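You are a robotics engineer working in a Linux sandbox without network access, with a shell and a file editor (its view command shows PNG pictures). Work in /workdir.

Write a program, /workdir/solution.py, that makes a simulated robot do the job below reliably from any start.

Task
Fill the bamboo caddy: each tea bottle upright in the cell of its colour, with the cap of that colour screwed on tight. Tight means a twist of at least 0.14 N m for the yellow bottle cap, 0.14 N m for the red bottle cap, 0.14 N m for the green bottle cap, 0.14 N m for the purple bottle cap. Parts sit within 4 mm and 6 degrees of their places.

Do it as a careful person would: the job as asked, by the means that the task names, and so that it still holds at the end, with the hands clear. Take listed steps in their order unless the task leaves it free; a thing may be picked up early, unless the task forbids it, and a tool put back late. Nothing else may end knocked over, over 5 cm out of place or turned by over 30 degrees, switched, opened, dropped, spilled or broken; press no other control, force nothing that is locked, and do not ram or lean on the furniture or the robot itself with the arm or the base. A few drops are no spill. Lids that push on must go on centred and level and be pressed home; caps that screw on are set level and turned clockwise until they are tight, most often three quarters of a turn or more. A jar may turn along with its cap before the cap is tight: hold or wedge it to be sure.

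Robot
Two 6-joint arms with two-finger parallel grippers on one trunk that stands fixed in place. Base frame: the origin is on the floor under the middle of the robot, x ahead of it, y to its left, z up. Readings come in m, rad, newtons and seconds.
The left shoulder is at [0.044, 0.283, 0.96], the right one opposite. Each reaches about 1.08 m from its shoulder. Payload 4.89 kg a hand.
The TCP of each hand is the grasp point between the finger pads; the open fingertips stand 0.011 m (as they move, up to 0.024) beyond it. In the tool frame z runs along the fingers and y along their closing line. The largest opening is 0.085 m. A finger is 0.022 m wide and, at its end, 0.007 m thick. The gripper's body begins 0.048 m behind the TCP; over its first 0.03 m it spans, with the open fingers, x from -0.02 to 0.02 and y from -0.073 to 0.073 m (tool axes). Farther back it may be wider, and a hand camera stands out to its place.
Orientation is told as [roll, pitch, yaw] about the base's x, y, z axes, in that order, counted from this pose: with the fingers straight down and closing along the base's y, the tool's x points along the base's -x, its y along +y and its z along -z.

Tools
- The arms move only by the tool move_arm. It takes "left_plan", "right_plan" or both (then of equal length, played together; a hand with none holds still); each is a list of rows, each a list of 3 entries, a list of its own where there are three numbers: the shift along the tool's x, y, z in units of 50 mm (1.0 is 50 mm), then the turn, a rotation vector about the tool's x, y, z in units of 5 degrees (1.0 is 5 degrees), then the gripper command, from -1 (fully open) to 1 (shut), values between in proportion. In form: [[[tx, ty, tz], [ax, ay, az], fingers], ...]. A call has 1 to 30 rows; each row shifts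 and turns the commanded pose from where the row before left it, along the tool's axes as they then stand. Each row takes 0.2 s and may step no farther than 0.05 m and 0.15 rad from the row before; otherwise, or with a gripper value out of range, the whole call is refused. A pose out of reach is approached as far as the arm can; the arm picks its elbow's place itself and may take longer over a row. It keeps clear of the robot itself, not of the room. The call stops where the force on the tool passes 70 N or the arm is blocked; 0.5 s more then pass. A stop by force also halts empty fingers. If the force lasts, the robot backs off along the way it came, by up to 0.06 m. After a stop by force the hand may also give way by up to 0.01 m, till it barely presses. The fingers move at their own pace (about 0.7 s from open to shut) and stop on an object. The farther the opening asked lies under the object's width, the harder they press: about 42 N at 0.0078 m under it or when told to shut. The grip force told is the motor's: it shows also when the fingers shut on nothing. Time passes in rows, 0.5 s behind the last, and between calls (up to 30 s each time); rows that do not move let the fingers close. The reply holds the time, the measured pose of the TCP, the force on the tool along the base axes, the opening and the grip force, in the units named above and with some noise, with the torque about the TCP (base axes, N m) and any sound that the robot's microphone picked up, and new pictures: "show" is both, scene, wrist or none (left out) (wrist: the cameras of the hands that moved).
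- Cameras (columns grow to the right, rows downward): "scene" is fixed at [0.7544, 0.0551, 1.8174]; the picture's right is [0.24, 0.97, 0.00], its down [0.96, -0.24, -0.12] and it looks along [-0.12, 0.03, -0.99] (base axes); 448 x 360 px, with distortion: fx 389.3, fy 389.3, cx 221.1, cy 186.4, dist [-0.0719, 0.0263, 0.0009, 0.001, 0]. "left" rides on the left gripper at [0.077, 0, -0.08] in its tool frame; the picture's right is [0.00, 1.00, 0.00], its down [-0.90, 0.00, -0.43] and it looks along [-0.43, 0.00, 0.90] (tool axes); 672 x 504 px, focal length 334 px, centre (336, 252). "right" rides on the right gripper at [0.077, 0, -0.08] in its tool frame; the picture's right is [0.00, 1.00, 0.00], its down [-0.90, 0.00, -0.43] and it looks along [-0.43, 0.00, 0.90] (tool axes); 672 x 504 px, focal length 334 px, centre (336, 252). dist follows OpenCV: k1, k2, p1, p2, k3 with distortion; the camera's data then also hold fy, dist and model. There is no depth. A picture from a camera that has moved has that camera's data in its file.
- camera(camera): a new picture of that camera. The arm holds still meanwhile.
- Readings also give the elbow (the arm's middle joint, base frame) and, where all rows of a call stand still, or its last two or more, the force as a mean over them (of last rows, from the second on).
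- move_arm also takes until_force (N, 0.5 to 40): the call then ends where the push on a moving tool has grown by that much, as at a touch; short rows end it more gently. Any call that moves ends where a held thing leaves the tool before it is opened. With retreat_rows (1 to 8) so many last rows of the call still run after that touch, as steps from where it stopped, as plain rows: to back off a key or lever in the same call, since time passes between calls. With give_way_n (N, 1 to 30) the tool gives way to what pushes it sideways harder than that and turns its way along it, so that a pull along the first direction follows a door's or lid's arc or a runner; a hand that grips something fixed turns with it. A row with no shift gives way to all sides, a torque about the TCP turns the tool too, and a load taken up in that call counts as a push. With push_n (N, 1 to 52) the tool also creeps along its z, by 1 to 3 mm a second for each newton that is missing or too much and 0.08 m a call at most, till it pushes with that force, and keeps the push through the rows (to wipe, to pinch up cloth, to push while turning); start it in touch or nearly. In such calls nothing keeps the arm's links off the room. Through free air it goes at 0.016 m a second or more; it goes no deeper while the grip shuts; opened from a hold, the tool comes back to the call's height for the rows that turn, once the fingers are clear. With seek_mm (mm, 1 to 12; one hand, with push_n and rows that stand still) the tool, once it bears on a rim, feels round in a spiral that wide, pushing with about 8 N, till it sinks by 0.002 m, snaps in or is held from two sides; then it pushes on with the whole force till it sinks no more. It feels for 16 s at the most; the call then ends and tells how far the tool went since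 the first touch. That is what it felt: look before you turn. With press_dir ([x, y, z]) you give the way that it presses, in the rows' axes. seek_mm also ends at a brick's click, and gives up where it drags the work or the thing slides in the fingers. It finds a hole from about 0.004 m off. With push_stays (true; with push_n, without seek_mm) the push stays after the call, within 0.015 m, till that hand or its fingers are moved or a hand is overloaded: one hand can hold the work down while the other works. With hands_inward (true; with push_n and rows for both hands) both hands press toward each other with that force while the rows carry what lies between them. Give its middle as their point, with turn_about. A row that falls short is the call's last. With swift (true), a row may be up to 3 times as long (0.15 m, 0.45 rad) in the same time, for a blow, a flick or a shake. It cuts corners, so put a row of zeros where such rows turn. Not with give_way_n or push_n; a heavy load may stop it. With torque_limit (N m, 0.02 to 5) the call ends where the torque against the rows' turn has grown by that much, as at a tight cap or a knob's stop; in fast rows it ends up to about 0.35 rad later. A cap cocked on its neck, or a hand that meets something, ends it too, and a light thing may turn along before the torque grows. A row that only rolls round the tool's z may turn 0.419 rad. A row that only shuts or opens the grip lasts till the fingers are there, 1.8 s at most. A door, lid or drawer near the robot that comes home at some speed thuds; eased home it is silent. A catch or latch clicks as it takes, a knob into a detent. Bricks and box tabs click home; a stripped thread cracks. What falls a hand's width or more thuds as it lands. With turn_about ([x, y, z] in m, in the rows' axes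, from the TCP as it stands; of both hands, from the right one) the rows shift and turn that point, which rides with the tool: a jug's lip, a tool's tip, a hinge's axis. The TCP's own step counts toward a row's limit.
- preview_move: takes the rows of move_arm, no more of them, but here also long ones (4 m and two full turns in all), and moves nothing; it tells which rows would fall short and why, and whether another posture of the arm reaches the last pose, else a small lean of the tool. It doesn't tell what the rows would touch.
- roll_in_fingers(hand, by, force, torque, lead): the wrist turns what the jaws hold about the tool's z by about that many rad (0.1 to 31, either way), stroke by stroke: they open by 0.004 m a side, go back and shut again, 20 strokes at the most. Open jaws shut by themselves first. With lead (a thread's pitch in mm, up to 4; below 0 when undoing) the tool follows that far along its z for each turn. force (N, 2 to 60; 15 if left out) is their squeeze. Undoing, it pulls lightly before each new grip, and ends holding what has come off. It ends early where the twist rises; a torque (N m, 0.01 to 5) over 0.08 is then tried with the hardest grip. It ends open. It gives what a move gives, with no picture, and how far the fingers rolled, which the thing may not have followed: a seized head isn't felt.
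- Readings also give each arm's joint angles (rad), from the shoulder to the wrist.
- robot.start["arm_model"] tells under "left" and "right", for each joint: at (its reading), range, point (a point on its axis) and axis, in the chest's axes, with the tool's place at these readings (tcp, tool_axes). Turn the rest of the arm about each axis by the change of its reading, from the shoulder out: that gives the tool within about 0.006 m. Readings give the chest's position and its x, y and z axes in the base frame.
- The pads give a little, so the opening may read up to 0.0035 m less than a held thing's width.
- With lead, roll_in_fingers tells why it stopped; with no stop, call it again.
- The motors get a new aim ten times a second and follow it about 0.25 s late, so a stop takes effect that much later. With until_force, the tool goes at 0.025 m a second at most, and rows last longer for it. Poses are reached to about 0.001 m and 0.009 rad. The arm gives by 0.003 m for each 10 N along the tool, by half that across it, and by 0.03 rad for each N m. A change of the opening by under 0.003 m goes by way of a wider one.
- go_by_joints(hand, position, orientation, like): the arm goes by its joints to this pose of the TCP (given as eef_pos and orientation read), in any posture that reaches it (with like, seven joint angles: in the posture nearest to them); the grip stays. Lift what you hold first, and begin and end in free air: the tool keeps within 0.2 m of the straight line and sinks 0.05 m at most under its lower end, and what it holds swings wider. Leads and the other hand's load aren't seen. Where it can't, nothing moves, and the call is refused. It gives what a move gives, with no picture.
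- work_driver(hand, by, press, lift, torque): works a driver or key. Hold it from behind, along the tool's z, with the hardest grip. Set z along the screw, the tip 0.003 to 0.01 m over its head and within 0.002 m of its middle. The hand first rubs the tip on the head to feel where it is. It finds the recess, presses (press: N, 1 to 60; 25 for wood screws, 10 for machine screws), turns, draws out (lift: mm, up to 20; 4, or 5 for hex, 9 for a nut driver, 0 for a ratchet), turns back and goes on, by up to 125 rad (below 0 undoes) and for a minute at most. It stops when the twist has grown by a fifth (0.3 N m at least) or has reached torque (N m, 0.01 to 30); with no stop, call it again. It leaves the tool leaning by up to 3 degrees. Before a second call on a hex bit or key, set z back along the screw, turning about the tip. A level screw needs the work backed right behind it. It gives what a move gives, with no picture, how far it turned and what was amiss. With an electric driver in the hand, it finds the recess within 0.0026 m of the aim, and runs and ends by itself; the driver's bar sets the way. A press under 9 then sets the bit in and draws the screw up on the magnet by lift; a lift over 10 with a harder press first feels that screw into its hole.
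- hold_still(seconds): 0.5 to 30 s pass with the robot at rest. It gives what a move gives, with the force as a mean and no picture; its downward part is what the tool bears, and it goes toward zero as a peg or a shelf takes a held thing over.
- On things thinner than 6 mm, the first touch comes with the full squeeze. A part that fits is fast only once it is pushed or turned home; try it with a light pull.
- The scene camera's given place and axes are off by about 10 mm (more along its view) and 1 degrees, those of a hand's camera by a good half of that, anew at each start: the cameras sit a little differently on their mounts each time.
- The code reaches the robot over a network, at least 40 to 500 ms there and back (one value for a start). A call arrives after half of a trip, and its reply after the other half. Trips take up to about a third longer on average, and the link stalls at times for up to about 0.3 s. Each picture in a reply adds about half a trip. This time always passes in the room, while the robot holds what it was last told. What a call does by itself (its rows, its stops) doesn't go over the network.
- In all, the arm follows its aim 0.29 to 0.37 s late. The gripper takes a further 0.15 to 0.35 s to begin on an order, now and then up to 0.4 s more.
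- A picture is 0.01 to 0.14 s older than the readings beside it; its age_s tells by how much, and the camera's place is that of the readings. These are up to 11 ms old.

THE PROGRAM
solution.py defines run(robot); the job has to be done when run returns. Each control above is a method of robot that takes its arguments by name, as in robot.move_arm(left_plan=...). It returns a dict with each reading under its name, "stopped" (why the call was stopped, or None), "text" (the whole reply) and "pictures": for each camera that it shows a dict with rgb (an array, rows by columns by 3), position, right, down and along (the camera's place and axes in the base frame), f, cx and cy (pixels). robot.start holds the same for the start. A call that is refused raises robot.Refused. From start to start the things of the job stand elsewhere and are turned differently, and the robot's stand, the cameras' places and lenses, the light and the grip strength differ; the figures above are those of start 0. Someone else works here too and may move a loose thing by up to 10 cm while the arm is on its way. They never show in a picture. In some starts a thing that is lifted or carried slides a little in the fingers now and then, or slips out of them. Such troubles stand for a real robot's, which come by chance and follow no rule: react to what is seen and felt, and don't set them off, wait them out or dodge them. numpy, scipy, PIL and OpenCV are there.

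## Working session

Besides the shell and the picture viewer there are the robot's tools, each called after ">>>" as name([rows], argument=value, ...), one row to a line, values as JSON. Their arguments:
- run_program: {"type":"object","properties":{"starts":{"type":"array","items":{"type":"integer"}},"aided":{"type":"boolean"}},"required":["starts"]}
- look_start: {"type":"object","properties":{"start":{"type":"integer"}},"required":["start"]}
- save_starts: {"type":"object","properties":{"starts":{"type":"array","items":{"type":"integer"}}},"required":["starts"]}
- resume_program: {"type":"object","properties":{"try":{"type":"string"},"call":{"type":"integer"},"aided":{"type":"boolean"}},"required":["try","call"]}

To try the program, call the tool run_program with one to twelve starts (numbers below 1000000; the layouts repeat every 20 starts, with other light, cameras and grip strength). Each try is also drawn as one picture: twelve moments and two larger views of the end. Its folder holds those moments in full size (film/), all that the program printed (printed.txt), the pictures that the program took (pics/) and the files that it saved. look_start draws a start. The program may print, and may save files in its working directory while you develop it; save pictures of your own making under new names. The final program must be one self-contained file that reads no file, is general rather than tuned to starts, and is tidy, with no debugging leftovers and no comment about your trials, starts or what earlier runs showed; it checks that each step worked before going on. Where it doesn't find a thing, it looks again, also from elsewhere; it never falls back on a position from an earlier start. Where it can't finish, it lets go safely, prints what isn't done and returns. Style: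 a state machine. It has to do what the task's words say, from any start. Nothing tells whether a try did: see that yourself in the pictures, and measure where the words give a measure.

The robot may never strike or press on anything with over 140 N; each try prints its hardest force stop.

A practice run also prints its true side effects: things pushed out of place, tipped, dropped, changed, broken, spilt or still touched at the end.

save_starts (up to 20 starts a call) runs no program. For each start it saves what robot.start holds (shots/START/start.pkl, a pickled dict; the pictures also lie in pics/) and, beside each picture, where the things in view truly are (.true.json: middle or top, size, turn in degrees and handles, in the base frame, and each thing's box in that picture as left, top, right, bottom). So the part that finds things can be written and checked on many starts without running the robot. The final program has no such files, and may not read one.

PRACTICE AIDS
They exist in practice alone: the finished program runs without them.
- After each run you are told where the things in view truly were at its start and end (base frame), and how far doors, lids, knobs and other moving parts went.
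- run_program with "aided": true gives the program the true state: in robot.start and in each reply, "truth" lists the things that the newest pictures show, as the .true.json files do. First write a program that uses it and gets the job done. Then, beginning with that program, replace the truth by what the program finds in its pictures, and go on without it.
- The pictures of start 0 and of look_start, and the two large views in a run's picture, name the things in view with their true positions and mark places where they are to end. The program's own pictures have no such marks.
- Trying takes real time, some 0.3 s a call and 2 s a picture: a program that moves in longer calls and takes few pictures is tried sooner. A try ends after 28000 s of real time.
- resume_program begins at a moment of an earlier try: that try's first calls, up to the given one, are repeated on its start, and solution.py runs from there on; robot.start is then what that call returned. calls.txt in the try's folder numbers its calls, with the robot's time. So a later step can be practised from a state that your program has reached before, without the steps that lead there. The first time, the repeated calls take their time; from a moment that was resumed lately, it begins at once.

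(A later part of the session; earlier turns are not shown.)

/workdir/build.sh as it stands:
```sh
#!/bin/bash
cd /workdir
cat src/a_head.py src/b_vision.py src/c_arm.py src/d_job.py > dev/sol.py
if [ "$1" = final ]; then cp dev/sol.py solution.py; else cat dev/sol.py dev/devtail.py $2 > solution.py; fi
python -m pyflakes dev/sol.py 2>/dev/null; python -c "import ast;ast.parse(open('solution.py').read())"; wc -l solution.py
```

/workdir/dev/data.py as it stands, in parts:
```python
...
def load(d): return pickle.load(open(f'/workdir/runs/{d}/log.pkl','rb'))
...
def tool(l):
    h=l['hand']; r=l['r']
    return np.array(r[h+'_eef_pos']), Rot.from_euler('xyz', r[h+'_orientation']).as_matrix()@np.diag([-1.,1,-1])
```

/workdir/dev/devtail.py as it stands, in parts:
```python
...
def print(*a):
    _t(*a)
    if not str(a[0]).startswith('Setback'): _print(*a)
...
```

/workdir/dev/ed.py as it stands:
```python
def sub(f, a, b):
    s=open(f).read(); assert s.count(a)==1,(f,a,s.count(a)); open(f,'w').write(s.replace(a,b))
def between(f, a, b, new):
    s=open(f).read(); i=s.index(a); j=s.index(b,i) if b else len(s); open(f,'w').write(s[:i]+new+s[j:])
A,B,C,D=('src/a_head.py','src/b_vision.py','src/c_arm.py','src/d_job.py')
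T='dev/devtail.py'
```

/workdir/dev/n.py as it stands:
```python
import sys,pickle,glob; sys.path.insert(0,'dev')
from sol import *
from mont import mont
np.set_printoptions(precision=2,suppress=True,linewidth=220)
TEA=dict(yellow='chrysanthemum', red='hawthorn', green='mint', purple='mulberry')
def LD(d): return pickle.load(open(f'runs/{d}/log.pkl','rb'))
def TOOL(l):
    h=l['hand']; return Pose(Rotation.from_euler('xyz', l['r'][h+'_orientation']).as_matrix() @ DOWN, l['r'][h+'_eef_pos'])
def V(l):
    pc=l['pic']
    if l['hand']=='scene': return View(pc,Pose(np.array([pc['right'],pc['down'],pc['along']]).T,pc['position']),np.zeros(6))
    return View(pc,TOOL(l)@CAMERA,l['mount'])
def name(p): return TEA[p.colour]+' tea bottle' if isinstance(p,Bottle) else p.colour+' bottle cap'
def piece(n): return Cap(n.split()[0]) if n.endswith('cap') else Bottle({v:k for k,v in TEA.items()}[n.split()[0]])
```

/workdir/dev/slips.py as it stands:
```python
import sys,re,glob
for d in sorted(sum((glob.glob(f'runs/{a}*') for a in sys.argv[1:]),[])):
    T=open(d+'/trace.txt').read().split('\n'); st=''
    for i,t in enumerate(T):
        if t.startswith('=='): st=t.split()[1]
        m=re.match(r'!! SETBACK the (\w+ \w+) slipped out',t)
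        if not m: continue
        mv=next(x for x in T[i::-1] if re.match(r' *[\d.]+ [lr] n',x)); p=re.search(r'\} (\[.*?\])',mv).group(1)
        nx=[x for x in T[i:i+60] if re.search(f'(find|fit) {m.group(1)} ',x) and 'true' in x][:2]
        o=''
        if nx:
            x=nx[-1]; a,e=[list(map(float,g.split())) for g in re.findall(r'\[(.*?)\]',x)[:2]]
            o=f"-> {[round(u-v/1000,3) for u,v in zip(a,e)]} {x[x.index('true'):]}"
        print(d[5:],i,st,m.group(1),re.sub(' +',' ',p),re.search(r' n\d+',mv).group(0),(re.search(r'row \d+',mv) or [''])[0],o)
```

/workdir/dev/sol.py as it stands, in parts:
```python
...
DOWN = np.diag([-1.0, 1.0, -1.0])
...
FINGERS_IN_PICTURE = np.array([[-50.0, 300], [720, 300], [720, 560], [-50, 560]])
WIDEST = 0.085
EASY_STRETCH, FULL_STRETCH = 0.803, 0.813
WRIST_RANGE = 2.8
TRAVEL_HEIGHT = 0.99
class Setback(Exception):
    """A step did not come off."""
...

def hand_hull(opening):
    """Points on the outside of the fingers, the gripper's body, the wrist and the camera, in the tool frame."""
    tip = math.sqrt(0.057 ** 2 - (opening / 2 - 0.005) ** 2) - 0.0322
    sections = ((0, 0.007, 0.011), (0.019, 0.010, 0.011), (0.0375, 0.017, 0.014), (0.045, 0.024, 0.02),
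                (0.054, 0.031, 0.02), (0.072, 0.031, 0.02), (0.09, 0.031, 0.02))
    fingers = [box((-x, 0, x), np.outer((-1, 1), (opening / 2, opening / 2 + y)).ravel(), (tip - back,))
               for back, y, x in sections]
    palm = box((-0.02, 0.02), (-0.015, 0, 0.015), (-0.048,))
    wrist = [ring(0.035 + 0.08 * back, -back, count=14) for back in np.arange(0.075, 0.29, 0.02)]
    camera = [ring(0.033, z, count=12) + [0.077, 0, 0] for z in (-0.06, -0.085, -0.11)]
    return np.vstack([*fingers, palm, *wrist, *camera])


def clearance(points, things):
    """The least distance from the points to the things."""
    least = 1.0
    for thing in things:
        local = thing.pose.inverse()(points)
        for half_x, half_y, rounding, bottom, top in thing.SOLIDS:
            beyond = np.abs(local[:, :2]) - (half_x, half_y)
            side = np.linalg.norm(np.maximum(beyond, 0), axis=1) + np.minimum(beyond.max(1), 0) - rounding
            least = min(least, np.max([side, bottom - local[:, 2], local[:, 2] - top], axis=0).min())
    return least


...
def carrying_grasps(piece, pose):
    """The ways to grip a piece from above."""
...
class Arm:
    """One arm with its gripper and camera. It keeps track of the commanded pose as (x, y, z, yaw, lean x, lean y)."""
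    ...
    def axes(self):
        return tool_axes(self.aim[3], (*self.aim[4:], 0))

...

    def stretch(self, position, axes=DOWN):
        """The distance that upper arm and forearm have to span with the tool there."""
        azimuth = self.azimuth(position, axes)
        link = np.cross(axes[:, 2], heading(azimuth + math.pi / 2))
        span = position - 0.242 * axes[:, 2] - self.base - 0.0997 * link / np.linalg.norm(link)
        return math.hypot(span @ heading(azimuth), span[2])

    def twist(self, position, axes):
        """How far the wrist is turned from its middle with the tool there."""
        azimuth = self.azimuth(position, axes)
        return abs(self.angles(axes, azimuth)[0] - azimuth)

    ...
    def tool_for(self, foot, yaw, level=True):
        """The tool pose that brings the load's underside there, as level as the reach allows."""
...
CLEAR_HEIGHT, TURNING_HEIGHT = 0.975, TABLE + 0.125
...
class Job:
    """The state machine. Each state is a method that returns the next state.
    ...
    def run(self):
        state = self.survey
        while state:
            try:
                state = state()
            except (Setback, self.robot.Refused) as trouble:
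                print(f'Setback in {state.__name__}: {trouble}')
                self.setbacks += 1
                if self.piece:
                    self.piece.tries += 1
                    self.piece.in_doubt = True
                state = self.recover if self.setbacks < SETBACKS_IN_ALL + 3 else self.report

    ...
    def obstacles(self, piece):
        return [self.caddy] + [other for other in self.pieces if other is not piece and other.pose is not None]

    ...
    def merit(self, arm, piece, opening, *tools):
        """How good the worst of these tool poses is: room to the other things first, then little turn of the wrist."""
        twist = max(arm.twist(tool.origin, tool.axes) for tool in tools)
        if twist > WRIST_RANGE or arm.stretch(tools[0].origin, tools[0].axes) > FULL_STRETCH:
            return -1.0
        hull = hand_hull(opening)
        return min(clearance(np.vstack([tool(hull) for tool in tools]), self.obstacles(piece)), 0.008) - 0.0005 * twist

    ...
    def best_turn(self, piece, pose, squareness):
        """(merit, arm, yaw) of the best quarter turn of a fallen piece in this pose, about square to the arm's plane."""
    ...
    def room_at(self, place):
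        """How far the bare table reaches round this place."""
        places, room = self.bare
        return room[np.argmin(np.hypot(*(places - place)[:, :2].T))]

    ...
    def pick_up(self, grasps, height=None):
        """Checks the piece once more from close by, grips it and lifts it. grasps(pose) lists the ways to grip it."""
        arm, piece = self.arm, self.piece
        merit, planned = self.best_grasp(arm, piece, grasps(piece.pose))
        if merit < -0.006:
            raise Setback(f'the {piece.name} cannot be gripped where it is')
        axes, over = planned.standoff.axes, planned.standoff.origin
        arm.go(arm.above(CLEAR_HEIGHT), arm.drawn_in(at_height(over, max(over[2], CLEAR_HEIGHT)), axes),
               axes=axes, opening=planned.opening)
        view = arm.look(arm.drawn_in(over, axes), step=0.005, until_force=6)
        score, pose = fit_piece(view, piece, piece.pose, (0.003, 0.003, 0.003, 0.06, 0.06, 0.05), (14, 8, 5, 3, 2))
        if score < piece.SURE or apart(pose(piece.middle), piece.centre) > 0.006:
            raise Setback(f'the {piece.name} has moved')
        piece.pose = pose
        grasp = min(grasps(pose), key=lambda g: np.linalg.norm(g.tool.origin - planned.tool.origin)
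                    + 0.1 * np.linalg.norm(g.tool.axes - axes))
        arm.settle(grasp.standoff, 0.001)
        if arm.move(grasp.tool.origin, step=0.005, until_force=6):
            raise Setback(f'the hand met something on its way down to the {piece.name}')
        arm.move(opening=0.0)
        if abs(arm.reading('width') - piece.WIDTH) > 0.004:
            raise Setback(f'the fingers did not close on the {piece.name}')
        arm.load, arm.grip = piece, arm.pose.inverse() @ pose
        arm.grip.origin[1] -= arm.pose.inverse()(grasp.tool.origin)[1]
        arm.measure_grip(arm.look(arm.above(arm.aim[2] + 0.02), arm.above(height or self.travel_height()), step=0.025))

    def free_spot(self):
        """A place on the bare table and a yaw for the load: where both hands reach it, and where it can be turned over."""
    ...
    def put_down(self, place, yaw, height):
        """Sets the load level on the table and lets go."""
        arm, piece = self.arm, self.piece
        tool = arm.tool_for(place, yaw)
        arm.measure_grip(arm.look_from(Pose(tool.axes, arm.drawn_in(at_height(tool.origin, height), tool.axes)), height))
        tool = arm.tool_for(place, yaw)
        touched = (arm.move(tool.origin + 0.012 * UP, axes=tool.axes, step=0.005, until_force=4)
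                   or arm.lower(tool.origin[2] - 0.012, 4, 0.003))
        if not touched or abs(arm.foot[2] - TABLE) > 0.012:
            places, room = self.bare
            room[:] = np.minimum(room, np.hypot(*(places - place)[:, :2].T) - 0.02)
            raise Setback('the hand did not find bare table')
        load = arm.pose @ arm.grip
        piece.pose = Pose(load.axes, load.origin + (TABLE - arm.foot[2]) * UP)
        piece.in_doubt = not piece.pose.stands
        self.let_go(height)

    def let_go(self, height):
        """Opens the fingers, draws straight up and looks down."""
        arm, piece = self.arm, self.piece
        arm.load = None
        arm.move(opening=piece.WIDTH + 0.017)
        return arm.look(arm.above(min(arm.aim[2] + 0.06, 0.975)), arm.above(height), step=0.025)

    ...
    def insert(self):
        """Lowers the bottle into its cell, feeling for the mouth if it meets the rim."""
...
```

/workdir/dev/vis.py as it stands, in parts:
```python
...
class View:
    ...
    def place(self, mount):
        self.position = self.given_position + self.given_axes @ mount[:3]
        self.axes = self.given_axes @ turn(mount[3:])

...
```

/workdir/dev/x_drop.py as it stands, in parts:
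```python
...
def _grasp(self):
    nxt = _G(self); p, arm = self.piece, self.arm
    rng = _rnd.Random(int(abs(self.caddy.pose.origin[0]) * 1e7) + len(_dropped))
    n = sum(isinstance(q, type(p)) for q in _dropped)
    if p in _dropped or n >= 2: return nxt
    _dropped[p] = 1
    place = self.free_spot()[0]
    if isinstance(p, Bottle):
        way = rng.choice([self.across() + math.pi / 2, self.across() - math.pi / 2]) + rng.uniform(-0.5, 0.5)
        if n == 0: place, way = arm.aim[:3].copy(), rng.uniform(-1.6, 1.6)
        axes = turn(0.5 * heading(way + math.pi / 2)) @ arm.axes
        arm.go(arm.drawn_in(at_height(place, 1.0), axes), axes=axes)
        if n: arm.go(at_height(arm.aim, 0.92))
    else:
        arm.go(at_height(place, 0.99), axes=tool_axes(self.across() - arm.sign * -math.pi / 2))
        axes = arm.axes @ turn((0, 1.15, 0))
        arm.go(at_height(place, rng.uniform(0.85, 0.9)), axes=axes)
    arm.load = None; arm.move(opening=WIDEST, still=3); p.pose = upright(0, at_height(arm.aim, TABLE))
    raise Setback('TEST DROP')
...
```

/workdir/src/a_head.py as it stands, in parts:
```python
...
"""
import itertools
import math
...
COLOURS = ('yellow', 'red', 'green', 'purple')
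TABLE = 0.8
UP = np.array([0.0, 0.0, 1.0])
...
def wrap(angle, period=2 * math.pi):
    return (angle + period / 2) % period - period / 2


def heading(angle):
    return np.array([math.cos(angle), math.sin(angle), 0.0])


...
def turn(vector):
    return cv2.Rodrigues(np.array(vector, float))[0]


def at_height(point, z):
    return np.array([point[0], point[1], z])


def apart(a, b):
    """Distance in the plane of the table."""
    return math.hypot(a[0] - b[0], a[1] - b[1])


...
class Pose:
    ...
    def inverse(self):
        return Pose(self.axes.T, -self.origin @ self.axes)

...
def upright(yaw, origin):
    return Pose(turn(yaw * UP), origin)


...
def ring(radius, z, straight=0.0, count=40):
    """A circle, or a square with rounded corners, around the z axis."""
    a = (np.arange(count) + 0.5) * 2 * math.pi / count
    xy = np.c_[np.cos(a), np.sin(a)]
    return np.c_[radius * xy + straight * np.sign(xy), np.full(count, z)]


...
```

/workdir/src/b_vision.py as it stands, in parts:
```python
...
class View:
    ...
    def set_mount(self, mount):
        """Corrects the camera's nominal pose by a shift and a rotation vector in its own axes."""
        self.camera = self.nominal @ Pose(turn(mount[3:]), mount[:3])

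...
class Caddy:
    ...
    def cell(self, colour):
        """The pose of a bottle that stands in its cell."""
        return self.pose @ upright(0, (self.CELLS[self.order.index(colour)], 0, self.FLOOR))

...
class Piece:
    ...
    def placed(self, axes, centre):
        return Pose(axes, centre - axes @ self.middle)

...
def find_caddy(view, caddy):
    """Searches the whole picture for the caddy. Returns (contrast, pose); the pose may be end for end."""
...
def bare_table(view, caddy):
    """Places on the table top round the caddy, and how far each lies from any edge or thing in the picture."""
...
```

```bash
cd /workdir; PYTHONPATH=dev python - <<'EOF'
from ed import *
sub(D,'''        piece.in_doubt = not piece.pose.stands
        self.let_go(height)''','''        piece.in_doubt = not piece.pose.stands
        self.let_go(TRAVEL_HEIGHT)''')
sub(D,'''        if score < piece.SURE or apart(pose(piece.middle), piece.centre) > 0.006:
            raise Setback(f'the {piece.name} has moved')
        piece.pose = pose
        grasp = min(grasps(pose), key=lambda g: np.linalg.norm(g.tool.origin - planned.tool.origin)
                    + 0.1 * np.linalg.norm(g.tool.axes - axes))
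''','''        change, grasp = min(((np.linalg.norm(g.tool.origin - planned.tool.origin) + 0.02 * np.linalg.norm(g.tool.axes - axes), g)
                             for g in grasps(pose)), key=first)
        if score < piece.SURE or change > 0.011:
            raise Setback(f'the {piece.name} has moved')
        piece.pose = pose
''')
EOF
sed -i 's/turn(0.5 \* heading/turn((0.5 if n else 0.3) * heading/' dev/x_drop.py; ./build.sh dev dev/x_drop.py
cat > dev/t2.py <<'EOF'
from n import *
import time,json
class R: Refused=KeyError
for k in range(20):
    r=R(); r.start=pickle.load(open(f'shots/{k}/start.pkl','rb')); j=Job(r)
    tr={t['name']:t for t in (lambda x: x if isinstance(x,list) else x.get('things'))(json.load(open(glob.glob(f'shots/{k}/pics/*scene*.true.json')[0])))}
    t=tr['bamboo bottle caddy']; c=t.get('centre') or t.get('middle')
    pc=r.start['pictures']['scene']; v=V(dict(hand='scene',pic=pc))
    s,p=find_caddy(v,j.caddy); v.set_mount(np.r_[at_height(np.array(c)-p.origin,0)@v.nominal.axes,0,0,0])
    j.caddy.pose=upright(math.radians(t['yaw']),at_height(c,TABLE)); j.caddy.order=COLOURS; j.bare=bare_table(v,j.caddy)
    for p in j.pieces:
        if name(p) in tr: q=tr[name(p)]; p.pose=p.placed(turn(math.radians(q['yaw'])*UP),np.array(q.get('centre') or q.get('middle')))
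    o=f'{k:2d} '
    for kind,arm in (('b',j.arms[0]),('c',j.arms[1]),('e',j.arms[1])):
        p=j.bottles['red'] if kind=='b' else j.caps['red']
        if kind=='c':
            for b in j.bottles.values(): b.pose=j.caddy.cell(b.colour)
        pose=p.placed(turn((0,math.pi if kind=='c' else math.pi/2,0)),np.array([0.7,0,0.82]))
        g=carrying_grasps(p,pose)[0]; j.arm=arm; j.piece=arm.load=p; arm.grip=g.tool.inverse()@pose
        t0=time.time(); place,yaw=j.free_spot(); load=arm.tool_for(place,yaw)@arm.grip; m,a,y=j.best_turn(p,load,0.7)
        o+=f'| {kind} {place[:2]} room {j.room_at(place):.3f} m {m*1000:.1f} {a and a.side[0]} {y and math.degrees(wrap(y)) or 0:.0f} {time.time()-t0:.1f}s'
    print(o)
EOF
python dev/t2.py
```

```text
1476 solution.py
 0 | b [0.67 0.14] room 0.060 m 7.8 l -139 1.5s| c [0.68 0.1 ] room 0.061 m 7.1 l 67 1.2s| e [0.68 0.1 ] room 0.061 m 7.2 l 64 1.3s
 1 | b [ 0.72 -0.09] room 0.056 m 8.2 l 54 1.2s| c [ 0.71 -0.11] room 0.062 m 7.8 r -113 1.3s| e [ 0.71 -0.11] room 0.062 m 7.9 r -103 1.1s
 2 | b [ 0.67 -0.  ] room 0.064 m 8.2 l -112 1.3s| c [ 0.7 -0. ] room 0.092 m 8.1 r 113 1.9s| e [ 0.7 -0. ] room 0.092 m 8.1 r 114 1.6s
 3 | b [ 0.62 -0.02] room 0.060 m 8.2 l -111 1.4s| c [ 0.62 -0.02] room 0.060 m 8.1 r 113 1.6s| e [ 0.62 -0.02] room 0.060 m 8.1 r 114 1.4s
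 4 | b [0.67 0.12] room 0.060 m 7.9 l -133 1.3s| c [0.67 0.12] room 0.060 m 7.4 l 45 1.6s| e [0.67 0.12] room 0.060 m 7.2 l 70 1.1s
 5 | b [ 0.66 -0.  ] room 0.060 m 7.0 r -71 1.5s| c [ 0.66 -0.  ] room 0.060 m 8.3 r -45 1.5s| e [ 0.66 -0.  ] room 0.060 m 8.1 r -71 1.1s
 6 | b [0.67 0.  ] room 0.060 m 7.1 r -72 1.5s| c [0.67 0.  ] room 0.060 m 8.1 r 113 1.3s| e [0.67 0.  ] room 0.060 m 8.2 r 108 2.4s
 7 | b [ 0.57 -0.  ] room 0.064 m 8.1 l -121 2.2s| c [ 0.57 -0.  ] room 0.064 m 8.4 r 90 1.4s| e [ 0.57 -0.  ] room 0.064 m 8.2 r 105 1.2s
 8 | b [0.67 0.  ] room 0.060 m 8.1 l -122 1.5s| c [0.67 0.  ] room 0.060 m 8.1 r 113 1.3s| e [ 0.67 -0.03] room 0.060 m 8.1 r -76 1.0s
 9 | b [0.67 0.  ] room 0.060 m 7.2 l 96 1.8s| c [0.67 0.  ] room 0.060 m 7.5 r -90 1.2s| e [0.67 0.  ] room 0.060 m 8.0 r -84 1.3s
10 | b [ 0.73 -0.08] room 0.062 m 7.0 r -89 1.5s| c [ 0.74 -0.02] room 0.066 m 8.0 r -90 2.1s| e [ 0.74 -0.02] room 0.066 m 8.0 r -89 1.8s
11 | b [0.62 0.08] room 0.064 m 8.2 l -96 2.4s| c [0.62 0.13] room 0.064 m 7.8 r -90 1.6s| e [ 0.61 -0.01] room 0.060 m 7.9 r -96 1.1s
12 | b [ 0.67 -0.  ] room 0.064 m 7.8 l 103 1.5s| c [ 0.67 -0.  ] room 0.064 m 8.1 r -67 2.1s| e [ 0.67 -0.05] room 0.062 m 8.3 r -54 1.2s
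13 | b [ 0.67 -0.  ] room 0.060 m 8.1 l -117 1.6s| c [ 0.67 -0.  ] room 0.060 m 8.1 r 113 2.0s| e [ 0.67 -0.  ] room 0.060 m 8.2 r 108 1.3s
14 | b [ 0.62 -0.02] room 0.068 m 8.1 l -118 1.8s| c [0.65 0.  ] room 0.080 m 8.1 r 113 1.7s| e [0.62 0.  ] room 0.060 m 8.2 r 107 2.5s
15 | b [0.62 0.12] room 0.060 m 7.1 l -138 2.4s| c [0.62 0.12] room 0.060 m 7.2 l 67 2.2s| e [0.62 0.12] room 0.060 m 7.2 l 65 1.9s
16 | b [0.57 0.01] room 0.060 m 8.2 l -108 1.8s| c [0.57 0.01] room 0.060 m 8.3 r -45 2.0s| e [0.57 0.01] room 0.060 m 8.1 r -62 1.7s
17 | b [ 0.6 -0.1] room 0.047 m 7.0 r -87 2.3s| c [0.6  0.01] room 0.048 m 7.9 r -90 1.5s| e [ 0.61 -0.07] room 0.056 m 6.8 r -87 1.3s
18 | b [0.52 0.  ] room 0.064 m 7.1 r -67 2.1s| c [0.52 0.  ] room 0.064 m 8.1 r -67 1.3s| e [0.52 0.  ] room 0.064 m 8.2 r 113 1.4s
19 | b [0.71 0.03] room 0.061 m 8.1 l -111 2.6s| c [0.71 0.03] room 0.061 m 8.2 r 113 1.7s| e [ 0.71 -0.  ] room 0.060 m 8.0 r -88 1.2s
```

```bash
cd /workdir; PYTHONPATH=dev python - <<'EOF'
from ed import *
between(C,'    def stretch(self','    def twist(self','''    def forearm_end(self, position, axes):
        """Where the forearm meets the wrist with the tool there, and the level direction along the arm's plane."""
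        azimuth = self.azimuth(position, axes)
        sideways = heading(azimuth + math.pi / 2)
        link = np.cross(axes[:, 2], sideways)
        return position - 0.242 * axes[:, 2] - 0.0997 * link / np.linalg.norm(link) + 0.1333 * self.sign * sideways, sideways

    def stretch(self, position, axes=DOWN):
        """The distance that upper arm and forearm have to span with the tool there."""
        return np.linalg.norm(self.forearm_end(position, axes)[0] - self.base)

    def hull(self, tool, opening):
        """Points on the outside of the hand and the wrist's joints with the tool there."""
        end, sideways = self.forearm_end(tool.origin, tool.axes)
        return np.vstack([tool(hand_hull(opening))] + [JOINT_HULL + end - k * self.sign * sideways for k in (0, 0.07, 0.14)])

''')
sub(C,'and the level direction along the arm\'s plane.','and the direction square to the arm\'s plane.')
sub(C,'''WIDEST = 0.085
''','''JOINT_HULL = np.vstack([ring(0.055, -0.01, count=12), ring(0.045, -0.04, count=10), ring(0.02, -0.055, count=4)])
WIDEST = 0.085
''')
sub(C,'def hand_hull(','@functools.cache\ndef hand_hull(')
sub(A,'import itertools','import functools\nimport itertools')
sub(D,'''        hull = hand_hull(opening)
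        return min(clearance(np.vstack([tool(hull) for tool in tools]), self.obstacles(piece)), 0.008) - 0.0005 * twist''','''        hull = np.vstack([arm.hull(tool, opening) for tool in tools])
        return min(clearance(hull[hull[:, 2] < CLEAR_HEIGHT + 0.01], self.obstacles(piece)), 0.008) - 0.0005 * twist''')
sub(C,'''    least = 1.0
    for thing in things:''','''    least = 1.0
    for thing in things if len(points) else ():''')
EOF
./build.sh dev dev/x_drop.py; python --version; python - <<'EOF'
import sys; sys.path.insert(0,'dev')
from n import *
class R: pass
r=R(); r.start=pickle.load(open('shots/0/start.pkl','rb')); a=Arm(r,'right'); print(a.forearm_end(a.pose.origin,a.pose.axes), a.stretch(a.pose.origin), a.stretch(np.array([0.846,-0.149,0.965])))
EOF
python dev/t2.py | sed -n '2p;5p;11p;16p;18p'
```

```text
1488 solution.py
Python 3.13.15
(array([ 0.48, -0.3 ,  1.4 ]), array([-0.28,  0.96,  0.  ])) 0.620121741334409 0.7620888301158426
 1 | b [ 0.72 -0.09] room 0.056 m 8.2 l 54 1.9s| c [ 0.71 -0.11] room 0.062 m 7.8 r -113 2.6s| e [ 0.71 -0.11] room 0.062 m 7.9 r -103 0.8s
 4 | b [0.67 0.12] room 0.060 m 7.9 l -133 0.9s| c [0.67 0.12] room 0.060 m 7.4 l 45 1.6s| e [0.67 0.12] room 0.060 m 7.2 l 70 1.4s
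10 | b [ 0.73 -0.08] room 0.062 m 7.0 r -89 1.2s| c [ 0.74 -0.02] room 0.066 m 8.0 r -90 0.9s| e [ 0.74 -0.02] room 0.066 m 8.0 r -89 0.8s
15 | b [0.62 0.12] room 0.060 m 7.1 l -138 0.9s| c [0.62 0.12] room 0.060 m 7.2 l 67 1.3s| e [0.62 0.12] room 0.060 m 7.2 l 65 1.0s
17 | b [ 0.6 -0.1] room 0.047 m 7.0 r -87 1.1s| c [0.6  0.01] room 0.048 m 7.9 r -90 1.1s| e [ 0.61 -0.07] room 0.056 m 6.8 r -87 0.9s
```

>>> run_program(starts=[81,83,84,90,93,96,97,98], aided=true)

```text
start 81: the program ran to its end; ended at 774 s after 270 calls; force stops 0; side effects: none; picture: runs/015_start81/film.png
truly, at the start (base frame, m): bamboo bottle caddy middle [0.615, -0.031, 0.826], turned -126.0 degrees; chrysanthemum tea bottle middle [0.684, 0.195, 0.872], turned -90.0 degrees; hawthorn tea bottle middle [0.595, 0.288, 0.872], turned -98.0 degrees; mint tea bottle middle [0.588, 0.202, 0.872], turned -90.0 degrees; mulberry tea bottle middle [0.691, 0.281, 0.872], turned -98.0 degrees; yellow bottle cap middle [0.654, -0.227, 0.817], turned -91.0 degrees; red bottle cap middle [0.728, -0.305, 0.817], turned -91.0 degrees; green bottle cap middle [0.73, -0.229, 0.817], turned -91.0 degrees; purple bottle cap middle [0.652, -0.303, 0.817], turned -91.0 degrees; bottle board middle [0.64, 0.242, 0.805], turned -94.0 degrees; rock sugar tub middle [0.9, 0.14, 0.835], turned -87.0 degrees; cap board middle [0.691, -0.266, 0.805], turned -91.0 degrees; dish cloth middle [0.884, -0.049, 0.803]; kitchen scale tare button middle [0.814, -0.32, 0.819], slid to -0.0 (shut 0.0, open 0.002)
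truly, at the end (base frame, m): bamboo bottle caddy middle [0.615, -0.031, 0.826], turned -126.0 degrees; chrysanthemum tea bottle middle [0.675, 0.051, 0.874], turned -39.0 degrees; hawthorn tea bottle middle [0.635, -0.004, 0.874], turned -129.0 degrees; mint tea bottle middle [0.595, -0.059, 0.874], turned -39.0 degrees; mulberry tea bottle middle [0.555, -0.114, 0.874], turned 141.0 degrees; yellow bottle cap middle [0.675, 0.051, 0.933], turned -12.0 degrees; red bottle cap middle [0.635, -0.004, 0.933], turned -162.0 degrees; green bottle cap middle [0.595, -0.059, 0.933], turned -10.0 degrees; purple bottle cap middle [0.555, -0.114, 0.933], turned 37.0 degrees; bottle board middle [0.64, 0.242, 0.805], turned -94.0 degrees; cap board middle [0.691, -0.266, 0.805], turned -91.0 degrees
truly, parts that move: kitchen scale tare button slides from 0 (shut) to 2 (open) mm: -0 at the start, -0 to -0 on the way, -0 at the end; kettle switch turns from 0 (shut) to 14 (open) degrees: 0 at the start, 0 to 0 on the way, 0 at the end
All four bottles stand in their cells with their caps tight.

start 83: the program ran to its end; ended at 1321 s after 438 calls; force stops 0; side effects: none; picture: runs/015_start83/film.png
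truly, at the start (base frame, m): bamboo bottle caddy middle [0.729, 0.025, 0.826], turned -88.0 degrees; chrysanthemum tea bottle middle [0.773, 0.26, 0.872], turned -82.0 degrees; hawthorn tea bottle middle [0.661, 0.342, 0.872], turned -172.0 degrees; mint tea bottle middle [0.683, 0.245, 0.873], turned -139.0 degrees; mulberry tea bottle middle [0.767, 0.345, 0.872], turned -90.0 degrees; yellow bottle cap middle [0.62, -0.167, 0.819], turned -72.0 degrees; red bottle cap middle [0.697, -0.257, 0.817], turned -87.0 degrees; green bottle cap middle [0.693, -0.182, 0.817], turned -87.0 degrees; purple bottle cap middle [0.621, -0.261, 0.817], turned -87.0 degrees; cap board middle [0.657, -0.221, 0.805], turned -87.0 degrees; bottle board middle [0.722, 0.299, 0.805], turned -86.0 degrees; kitchen scale tare button middle [0.864, -0.27, 0.819], slid to -0.0 (shut 0.0, open 0.002)
truly, at the end (base frame, m): bamboo bottle caddy middle [0.729, 0.025, 0.826], turned -87.0 degrees; chrysanthemum tea bottle middle [0.725, 0.127, 0.874], turned 180.0 degrees; hawthorn tea bottle middle [0.728, 0.059, 0.874], turned 90.0 degrees; mint tea bottle middle [0.731, -0.009, 0.874], turned 179.0 degrees; mulberry tea bottle middle [0.733, -0.076, 0.874], turned -179.0 degrees; yellow bottle cap middle [0.725, 0.127, 0.933], turned -147.0 degrees; red bottle cap middle [0.728, 0.059, 0.933], turned -73.0 degrees; green bottle cap middle [0.731, -0.009, 0.933], turned -28.0 degrees; purple bottle cap middle [0.733, -0.076, 0.933], turned -16.0 degrees; cap board middle [0.657, -0.221, 0.805], turned -87.0 degrees; bottle board middle [0.722, 0.299, 0.805], turned -86.0 degrees
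truly, parts that move: kitchen scale tare button slides from 0 (shut) to 2 (open) mm: -0 at the start, -0 to -0 on the way, -0 at the end; kettle switch turns from 0 (shut) to 14 (open) degrees: 0 at the start, 0 to 0 on the way, 0 at the end; kettle lid turns from 0 (shut) to 82 (open) degrees: -0 at the start, -0 to -0 on the way, -0 at the end
All four bottles stand in their cells with their caps tight.

start 84: the program ran to its end; ended at 905 s after 294 calls; force stops 0; side effects: none; picture: runs/015_start84/film.png
truly, at the start (base frame, m): bamboo bottle caddy middle [0.747, 0.037, 0.826], turned -133.0 degrees; chrysanthemum tea bottle middle [0.835, 0.327, 0.872], turned -78.0 degrees; hawthorn tea bottle middle [0.747, 0.403, 0.872], turned -105.0 degrees; mint tea bottle middle [0.766, 0.323, 0.872], turned 7.0 degrees; mulberry tea bottle middle [0.824, 0.412, 0.872], turned -86.0 degrees; yellow bottle cap middle [0.741, -0.152, 0.817], turned -90.0 degrees; red bottle cap middle [0.817, -0.228, 0.817], turned -90.0 degrees; green bottle cap middle [0.834, -0.165, 0.818], turned 77.0 degrees; purple bottle cap middle [0.741, -0.228, 0.817], turned -90.0 degrees; cap board middle [0.779, -0.19, 0.805], turned -90.0 degrees; bottle board middle [0.782, 0.363, 0.805], turned -82.0 degrees
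truly, at the end (base frame, m): bamboo bottle caddy middle [0.747, 0.037, 0.826], turned -134.0 degrees; chrysanthemum tea bottle middle [0.818, 0.111, 0.874], turned -46.0 degrees; hawthorn tea bottle middle [0.771, 0.061, 0.874], turned -46.0 degrees; mint tea bottle middle [0.724, 0.012, 0.874], turned 134.0 degrees; mulberry tea bottle middle [0.677, -0.037, 0.874], turned -47.0 degrees; yellow bottle cap middle [0.818, 0.111, 0.933], turned -161.0 degrees; red bottle cap middle [0.771, 0.061, 0.933], turned -14.0 degrees; green bottle cap middle [0.724, 0.012, 0.933], turned 136.0 degrees; purple bottle cap middle [0.677, -0.037, 0.932], turned -164.0 degrees
truly, parts that move: kitchen scale tare button slides from 0 (shut) to 2 (open) mm: -0 at the start, -0 to -0 on the way, -0 at the end; kettle switch turns from 0 (shut) to 14 (open) degrees: 0 at the start, 0 to 0 on the way, 0 at the end; kettle lid turns from 0 (shut) to 82 (open) degrees: -0 at the start, -0 to -0 on the way, -0 at the end
All four bottles stand in their cells with their caps tight.

start 90: the program ran to its end; ended at 1431 s after 463 calls; force stops 0; side effects: none; picture: runs/015_start90/film.png
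truly, at the start (base frame, m): bamboo bottle caddy middle [0.843, -0.047, 0.826], turned -89.0 degrees; chrysanthemum tea bottle middle [0.875, 0.184, 0.874], turned -172.0 degrees; hawthorn tea bottle middle [0.772, 0.287, 0.872], turned -102.0 degrees; mint tea bottle middle [0.795, 0.197, 0.872], turned 30.0 degrees; mulberry tea bottle middle [0.885, 0.252, 0.873], turned -9.0 degrees; yellow bottle cap middle [0.714, -0.243, 0.817], turned -90.0 degrees; red bottle cap middle [0.79, -0.319, 0.817], turned -90.0 degrees; green bottle cap middle [0.79, -0.243, 0.817], turned -90.0 degrees; purple bottle cap middle [0.714, -0.319, 0.817], turned -90.0 degrees; cap board middle [0.752, -0.281, 0.805], turned -90.0 degrees; kitchen scale tare button middle [0.964, -0.32, 0.819], slid to -0.0 (shut 0.0, open 0.002)
truly, at the end (base frame, m): bamboo bottle caddy middle [0.843, -0.047, 0.826], turned -89.0 degrees; chrysanthemum tea bottle middle [0.841, 0.055, 0.874], turned 178.0 degrees; hawthorn tea bottle middle [0.842, -0.013, 0.874], turned -92.0 degrees; mint tea bottle middle [0.843, -0.081, 0.874], turned 88.0 degrees; mulberry tea bottle middle [0.844, -0.149, 0.874], turned -2.0 degrees; yellow bottle cap middle [0.841, 0.055, 0.932], turned -3.0 degrees; red bottle cap middle [0.842, -0.013, 0.933], turned -77.0 degrees; green bottle cap middle [0.843, -0.081, 0.933], turned -38.0 degrees; purple bottle cap middle [0.844, -0.149, 0.933], turned -12.0 degrees
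truly, parts that move: kitchen scale tare button slides from 0 (shut) to 2 (open) mm: -0 at the start, -0 to -0 on the way, -0 at the end; kettle switch turns from 0 (shut) to 14 (open) degrees: 0 at the start, 0 to 0 on the way, 0 at the end; kettle lid turns from 0 (shut) to 82 (open) degrees: -0 at the start, -0 to -0 on the way, -0 at the end
All four bottles stand in their cells with their caps tight.

start 93: the program ran to its end; ended at 1022 s after 335 calls; force stops 0; side effects: none; picture: runs/015_start93/film.png
truly, at the start (base frame, m): bamboo bottle caddy middle [0.801, -0.025, 0.826], turned -94.0 degrees; chrysanthemum tea bottle middle [0.816, 0.211, 0.872], turned -122.0 degrees; hawthorn tea bottle middle [0.774, 0.31, 0.872], turned -11.0 degrees; mint tea bottle middle [0.721, 0.245, 0.872], turned -117.0 degrees; mulberry tea bottle middle [0.848, 0.269, 0.872], turned -125.0 degrees; yellow bottle cap middle [0.704, -0.242, 0.817], turned -81.0 degrees; red bottle cap middle [0.791, -0.305, 0.817], turned -81.0 degrees; green bottle cap middle [0.779, -0.23, 0.817], turned -81.0 degrees; purple bottle cap middle [0.706, -0.333, 0.819], turned 23.0 degrees; bottle board middle [0.785, 0.257, 0.805], turned -121.0 degrees; cap board middle [0.747, -0.274, 0.805], turned -81.0 degrees; rock sugar tub middle [1.0, 0.14, 0.835], turned -87.0 degrees
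truly, at the end (base frame, m): bamboo bottle caddy middle [0.801, -0.025, 0.826], turned -94.0 degrees; chrysanthemum tea bottle middle [0.809, 0.076, 0.874], turned 173.0 degrees; hawthorn tea bottle middle [0.803, 0.008, 0.874], turned -97.0 degrees; mint tea bottle middle [0.798, -0.059, 0.874], turned 173.0 degrees; mulberry tea bottle middle [0.793, -0.127, 0.874], turned -97.0 degrees; yellow bottle cap middle [0.809, 0.076, 0.933], turned -129.0 degrees; red bottle cap middle [0.803, 0.008, 0.933], turned -36.0 degrees; green bottle cap middle [0.798, -0.059, 0.933], turned -11.0 degrees; purple bottle cap middle [0.793, -0.127, 0.933], turned 88.0 degrees
truly, parts that move: kitchen scale tare button slides from 0 (shut) to 2 (open) mm: -0 at the start, -0 to -0 on the way, -0 at the end; kettle switch turns from 0 (shut) to 14 (open) degrees: 0 at the start, 0 to 0 on the way, 0 at the end; kettle lid turns from 0 (shut) to 82 (open) degrees: -0 at the start, -0 to -0 on the way, -0 at the end
All four bottles stand in their cells with their caps tight.

start 96: the program ran to its end; ended at 1159 s after 396 calls; force stops 0; side effects: cap red on the floor; cap purple on the floor; picture: runs/015_start96/film.png
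truly, at the start (base frame, m): bamboo bottle caddy middle [0.709, 0.104, 0.826], turned -85.0 degrees; chrysanthemum tea bottle middle [0.718, 0.328, 0.872], turned -86.0 degrees; hawthorn tea bottle middle [0.601, 0.406, 0.874], turned -102.0 degrees; mint tea bottle middle [0.603, 0.322, 0.874], turned 133.0 degrees; mulberry tea bottle middle [0.734, 0.423, 0.873], turned 171.0 degrees; yellow bottle cap middle [0.576, -0.099, 0.817], turned -94.0 degrees; red bottle cap middle [0.647, -0.18, 0.817], turned -94.0 degrees; green bottle cap middle [0.667, -0.09, 0.819], turned -5.0 degrees; purple bottle cap middle [0.57, -0.158, 0.817], turned 67.0 degrees; cap board middle [0.611, -0.14, 0.805], turned -94.0 degrees; kitchen scale tare button middle [0.814, -0.17, 0.819], slid to -0.0 (shut 0.0, open 0.002); bottle board middle [0.67, 0.371, 0.805], turned -90.0 degrees; kitchen scale middle [0.9, -0.115, 0.809], turned -90.0 degrees; dish cloth middle [0.884, 0.101, 0.803]
truly, at the end (base frame, m): bamboo bottle caddy middle [0.709, 0.104, 0.826], turned -85.0 degrees; chrysanthemum tea bottle middle [0.7, 0.206, 0.874], turned -178.0 degrees; hawthorn tea bottle middle [0.707, 0.138, 0.874], turned -175.0 degrees; mint tea bottle middle [0.712, 0.071, 0.874], turned 2.0 degrees; mulberry tea bottle middle [0.718, 0.003, 0.874], turned -85.0 degrees; yellow bottle cap middle [0.7, 0.206, 0.933], turned 15.0 degrees; red bottle cap middle [0.711, -0.236, 0.021], turned -106.0 degrees; green bottle cap middle [0.712, 0.071, 0.933], turned 114.0 degrees; bottle board middle [0.67, 0.371, 0.805], turned -90.0 degrees
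truly, parts that move: kitchen scale tare button slides from 0 (shut) to 2 (open) mm: -0 at the start, -0 to -0 on the way, -0 at the end; kettle switch turns from 0 (shut) to 14 (open) degrees: 0 at the start, 0 to 0 on the way, 0 at the end; kettle lid turns from 0 (shut) to 82 (open) degrees: -0 at the start, -0 to -0 on the way, -0 at the end
Not done: red cap, purple cap

start 97: the program ran to its end; ended at 1512 s after 471 calls; force stops 0; side effects: none; picture: runs/015_start97/film.png
truly, at the start (base frame, m): bamboo bottle caddy middle [0.702, 0.014, 0.826], turned -87.0 degrees; chrysanthemum tea bottle middle [0.791, 0.261, 0.872], turned -90.0 degrees; hawthorn tea bottle middle [0.694, 0.348, 0.872], turned -89.0 degrees; mint tea bottle middle [0.679, 0.26, 0.873], turned 72.0 degrees; mulberry tea bottle middle [0.776, 0.35, 0.872], turned 157.0 degrees; yellow bottle cap middle [0.644, -0.201, 0.817], turned -101.0 degrees; red bottle cap middle [0.723, -0.266, 0.817], turned -95.0 degrees; green bottle cap middle [0.703, -0.207, 0.817], turned -101.0 degrees; purple bottle cap middle [0.647, -0.26, 0.817], turned -95.0 degrees; bottle board middle [0.746, 0.307, 0.805], turned -94.0 degrees; cap board middle [0.688, -0.225, 0.805], turned -95.0 degrees; rock sugar tub middle [0.95, 0.19, 0.835], turned -87.0 degrees
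truly, at the end (base frame, m): bamboo bottle caddy middle [0.703, 0.014, 0.826], turned -87.0 degrees; chrysanthemum tea bottle middle [0.697, 0.116, 0.874], turned -179.0 degrees; hawthorn tea bottle middle [0.701, 0.048, 0.874], turned -180.0 degrees; mint tea bottle middle [0.616, 0.183, 0.828], turned 59.0 degrees; mulberry tea bottle middle [0.709, -0.088, 0.874], turned 91.0 degrees; yellow bottle cap middle [0.697, 0.116, 0.933], turned -25.0 degrees; red bottle cap middle [0.701, 0.048, 0.933], turned 37.0 degrees; green bottle cap middle [0.703, -0.207, 0.817], turned -101.0 degrees; purple bottle cap middle [0.709, -0.088, 0.933], turned -25.0 degrees; cap board middle [0.688, -0.225, 0.805], turned -95.0 degrees
truly, parts that move: kitchen scale tare button slides from 0 (shut) to 2 (open) mm: -0 at the start, -0 to -0 on the way, -0 at the end; kettle switch turns from 0 (shut) to 14 (open) degrees: 0 at the start, 0 to 0 on the way, 0 at the end
Not done: green bottle, green cap

start 98: the program ran to its end; ended at 1530 s after 433 calls; force stops 0; side effects: none; picture: runs/015_start98/film.png
truly, at the start (base frame, m): bamboo bottle caddy middle [0.616, 0.096, 0.826], turned -67.0 degrees; chrysanthemum tea bottle middle [0.672, 0.321, 0.874], turned 36.0 degrees; hawthorn tea bottle middle [0.555, 0.404, 0.874], turned -97.0 degrees; mint tea bottle middle [0.593, 0.299, 0.874], turned 98.0 degrees; mulberry tea bottle middle [0.648, 0.391, 0.872], turned -32.0 degrees; yellow bottle cap middle [0.535, -0.13, 0.819], turned 0.0 degrees; red bottle cap middle [0.611, -0.226, 0.817], turned -89.0 degrees; green bottle cap middle [0.609, -0.15, 0.817], turned -89.0 degrees; purple bottle cap middle [0.548, -0.242, 0.818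], turned -108.0 degrees; cap board middle [0.572, -0.189, 0.805], turned -89.0 degrees; kitchen scale tare button middle [0.764, -0.22, 0.819], slid to -0.0 (shut 0.0, open 0.002); bottle board middle [0.605, 0.361, 0.805], turned -74.0 degrees; kitchen scale middle [0.85, -0.165, 0.809], turned -90.0 degrees; rock sugar tub middle [0.85, 0.24, 0.835], turned -87.0 degrees; dish cloth middle [0.834, 0.051, 0.803]
truly, at the end (base frame, m): bamboo bottle caddy middle [0.616, 0.096, 0.826], turned -67.0 degrees; chrysanthemum tea bottle middle [0.578, 0.19, 0.874], turned -69.0 degrees; hawthorn tea bottle middle [0.603, 0.127, 0.874], turned -160.0 degrees; mint tea bottle middle [0.629, 0.064, 0.874], turned 20.0 degrees; mulberry tea bottle middle [0.552, -0.065, 0.824], turned 158.0 degrees; yellow bottle cap middle [0.578, 0.19, 0.932], turned -174.0 degrees; red bottle cap middle [0.603, 0.127, 0.933], turned -117.0 degrees; green bottle cap middle [0.629, 0.064, 0.932], turned 19.0 degrees; purple bottle cap middle [0.548, -0.242, 0.818], turned -108.0 degrees; bottle board middle [0.605, 0.361, 0.805], turned -74.0 degrees; cap board middle [0.572, -0.189, 0.805], turned -89.0 degrees
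truly, parts that move: kitchen scale tare button slides from 0 (shut) to 2 (open) mm: -0 at the start, -0 to -0 on the way, -0 at the end; kettle switch turns from 0 (shut) to 14 (open) degrees: 0 at the start, 0 to 0 on the way, 0 at the end
Not done: purple bottle, purple cap
```

```bash
cd /workdir; for r in 81 83 84 90 93 96 97 98; do echo "### $r"; grep "^Setback" runs/015_start$r/trace.txt | sed 's/Setback in //' | uniq -c | cut -c1-100; done; python dev/slips.py 015
```

```text
### 81
      4 grasp: TEST DROP
### 83
      1 grasp: TEST DROP
      1 grasp: the hand met something on its way down to the green bottle
      1 grasp: TEST DROP
      1 grasp: the red bottle cannot be gripped where it is
      1 grasp: TEST DROP
      1 grasp: the purple cap has moved
      1 grasp: TEST DROP
### 84
      4 grasp: TEST DROP
### 90
      2 grasp: TEST DROP
      1 grasp: the purple bottle slipped out
      1 grasp: the red bottle slipped out
      2 grasp: TEST DROP
      1 turn_over: the purple cap slipped out
      1 turn_over: the hand did not find bare table
      1 set_down: the purple cap slipped out
### 93
      2 grasp: TEST DROP
      1 grasp: the yellow bottle slipped out
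      2 grasp: TEST DROP
### 96
      2 grasp: TEST DROP
      1 grasp: the red bottle slipped out
      2 grasp: TEST DROP
      1 screw: the fingers did not close on the purple cap
      1 locate: the red cap is not where it was
      1 locate: the purple cap is not where it was
      1 search: the red cap was not found
      1 search: the purple cap was not found
      1 search: the red cap was not found
      1 locate: the purple cap is not where it was
      1 search: the red cap was not found
      1 search: the purple cap was not found
      1 search: the red cap was not found
      1 search: the purple cap was not found
      1 search: the red cap was not found
      1 search: the purple cap was not found
      1 search: the red cap was not found
      1 search: the purple cap was not found
      1 search: the red cap was not found
      1 search: the purple cap was not found
      1 search: the red cap was not found
      1 search: the purple cap was not found
### 97
      4 grasp: TEST DROP
### 98
      1 grasp: the green bottle slipped out
      1 grasp: TEST DROP
      1 grasp: the purple bottle slipped out
      1 grasp: TEST DROP
      2 set_down: the hand did not find bare table
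      2 grasp: TEST DROP
015_start90 173 grasp purple bottle [0.7162, -0.0876, 1.0455]  n10 row 10 -> [0.717, -0.088, 0.864] true tilt 0 yaw -49.0
015_start90 226 grasp red bottle [0.7462, 0.0793, 1.0231]  n10 row 8 -> [0.742, 0.082, 0.864] true tilt 0 yaw -112.0
015_start90 576 turn_over purple cap [0.7225, 0.0628, 0.9242]  n8 row 8 -> [0.717, 0.082, 0.809] true tilt 180 yaw -152.0
015_start90 841 set_down purple cap [0.7141, 0.0558, 0.9893]  n28 row 8 -> [0.887, 0.106, 0.821] true tilt 90 yaw -7.0
015_start93 299 grasp yellow bottle [0.6266, -0.0305, 1.0195]  n10 row 8 -> [0.627, -0.032, 0.864] true tilt 0 yaw -120.0
015_start96 141 grasp red bottle [0.6027, 0.4068, 1.005]  n10 row 7 -> [0.6, 0.412, 0.874] true tilt 4 yaw -102.0
015_start98 57 grasp green bottle [0.5933, 0.3017, 1.0305]  n10 row 9 -> [0.597, 0.303, 0.872] true tilt 0 yaw 103.0
015_start98 113 grasp purple bottle [0.6472, 0.3902, 1.0459]  n10 row 10 -> [0.603, 0.423, 0.834] true tilt 88 yaw -74.0
```

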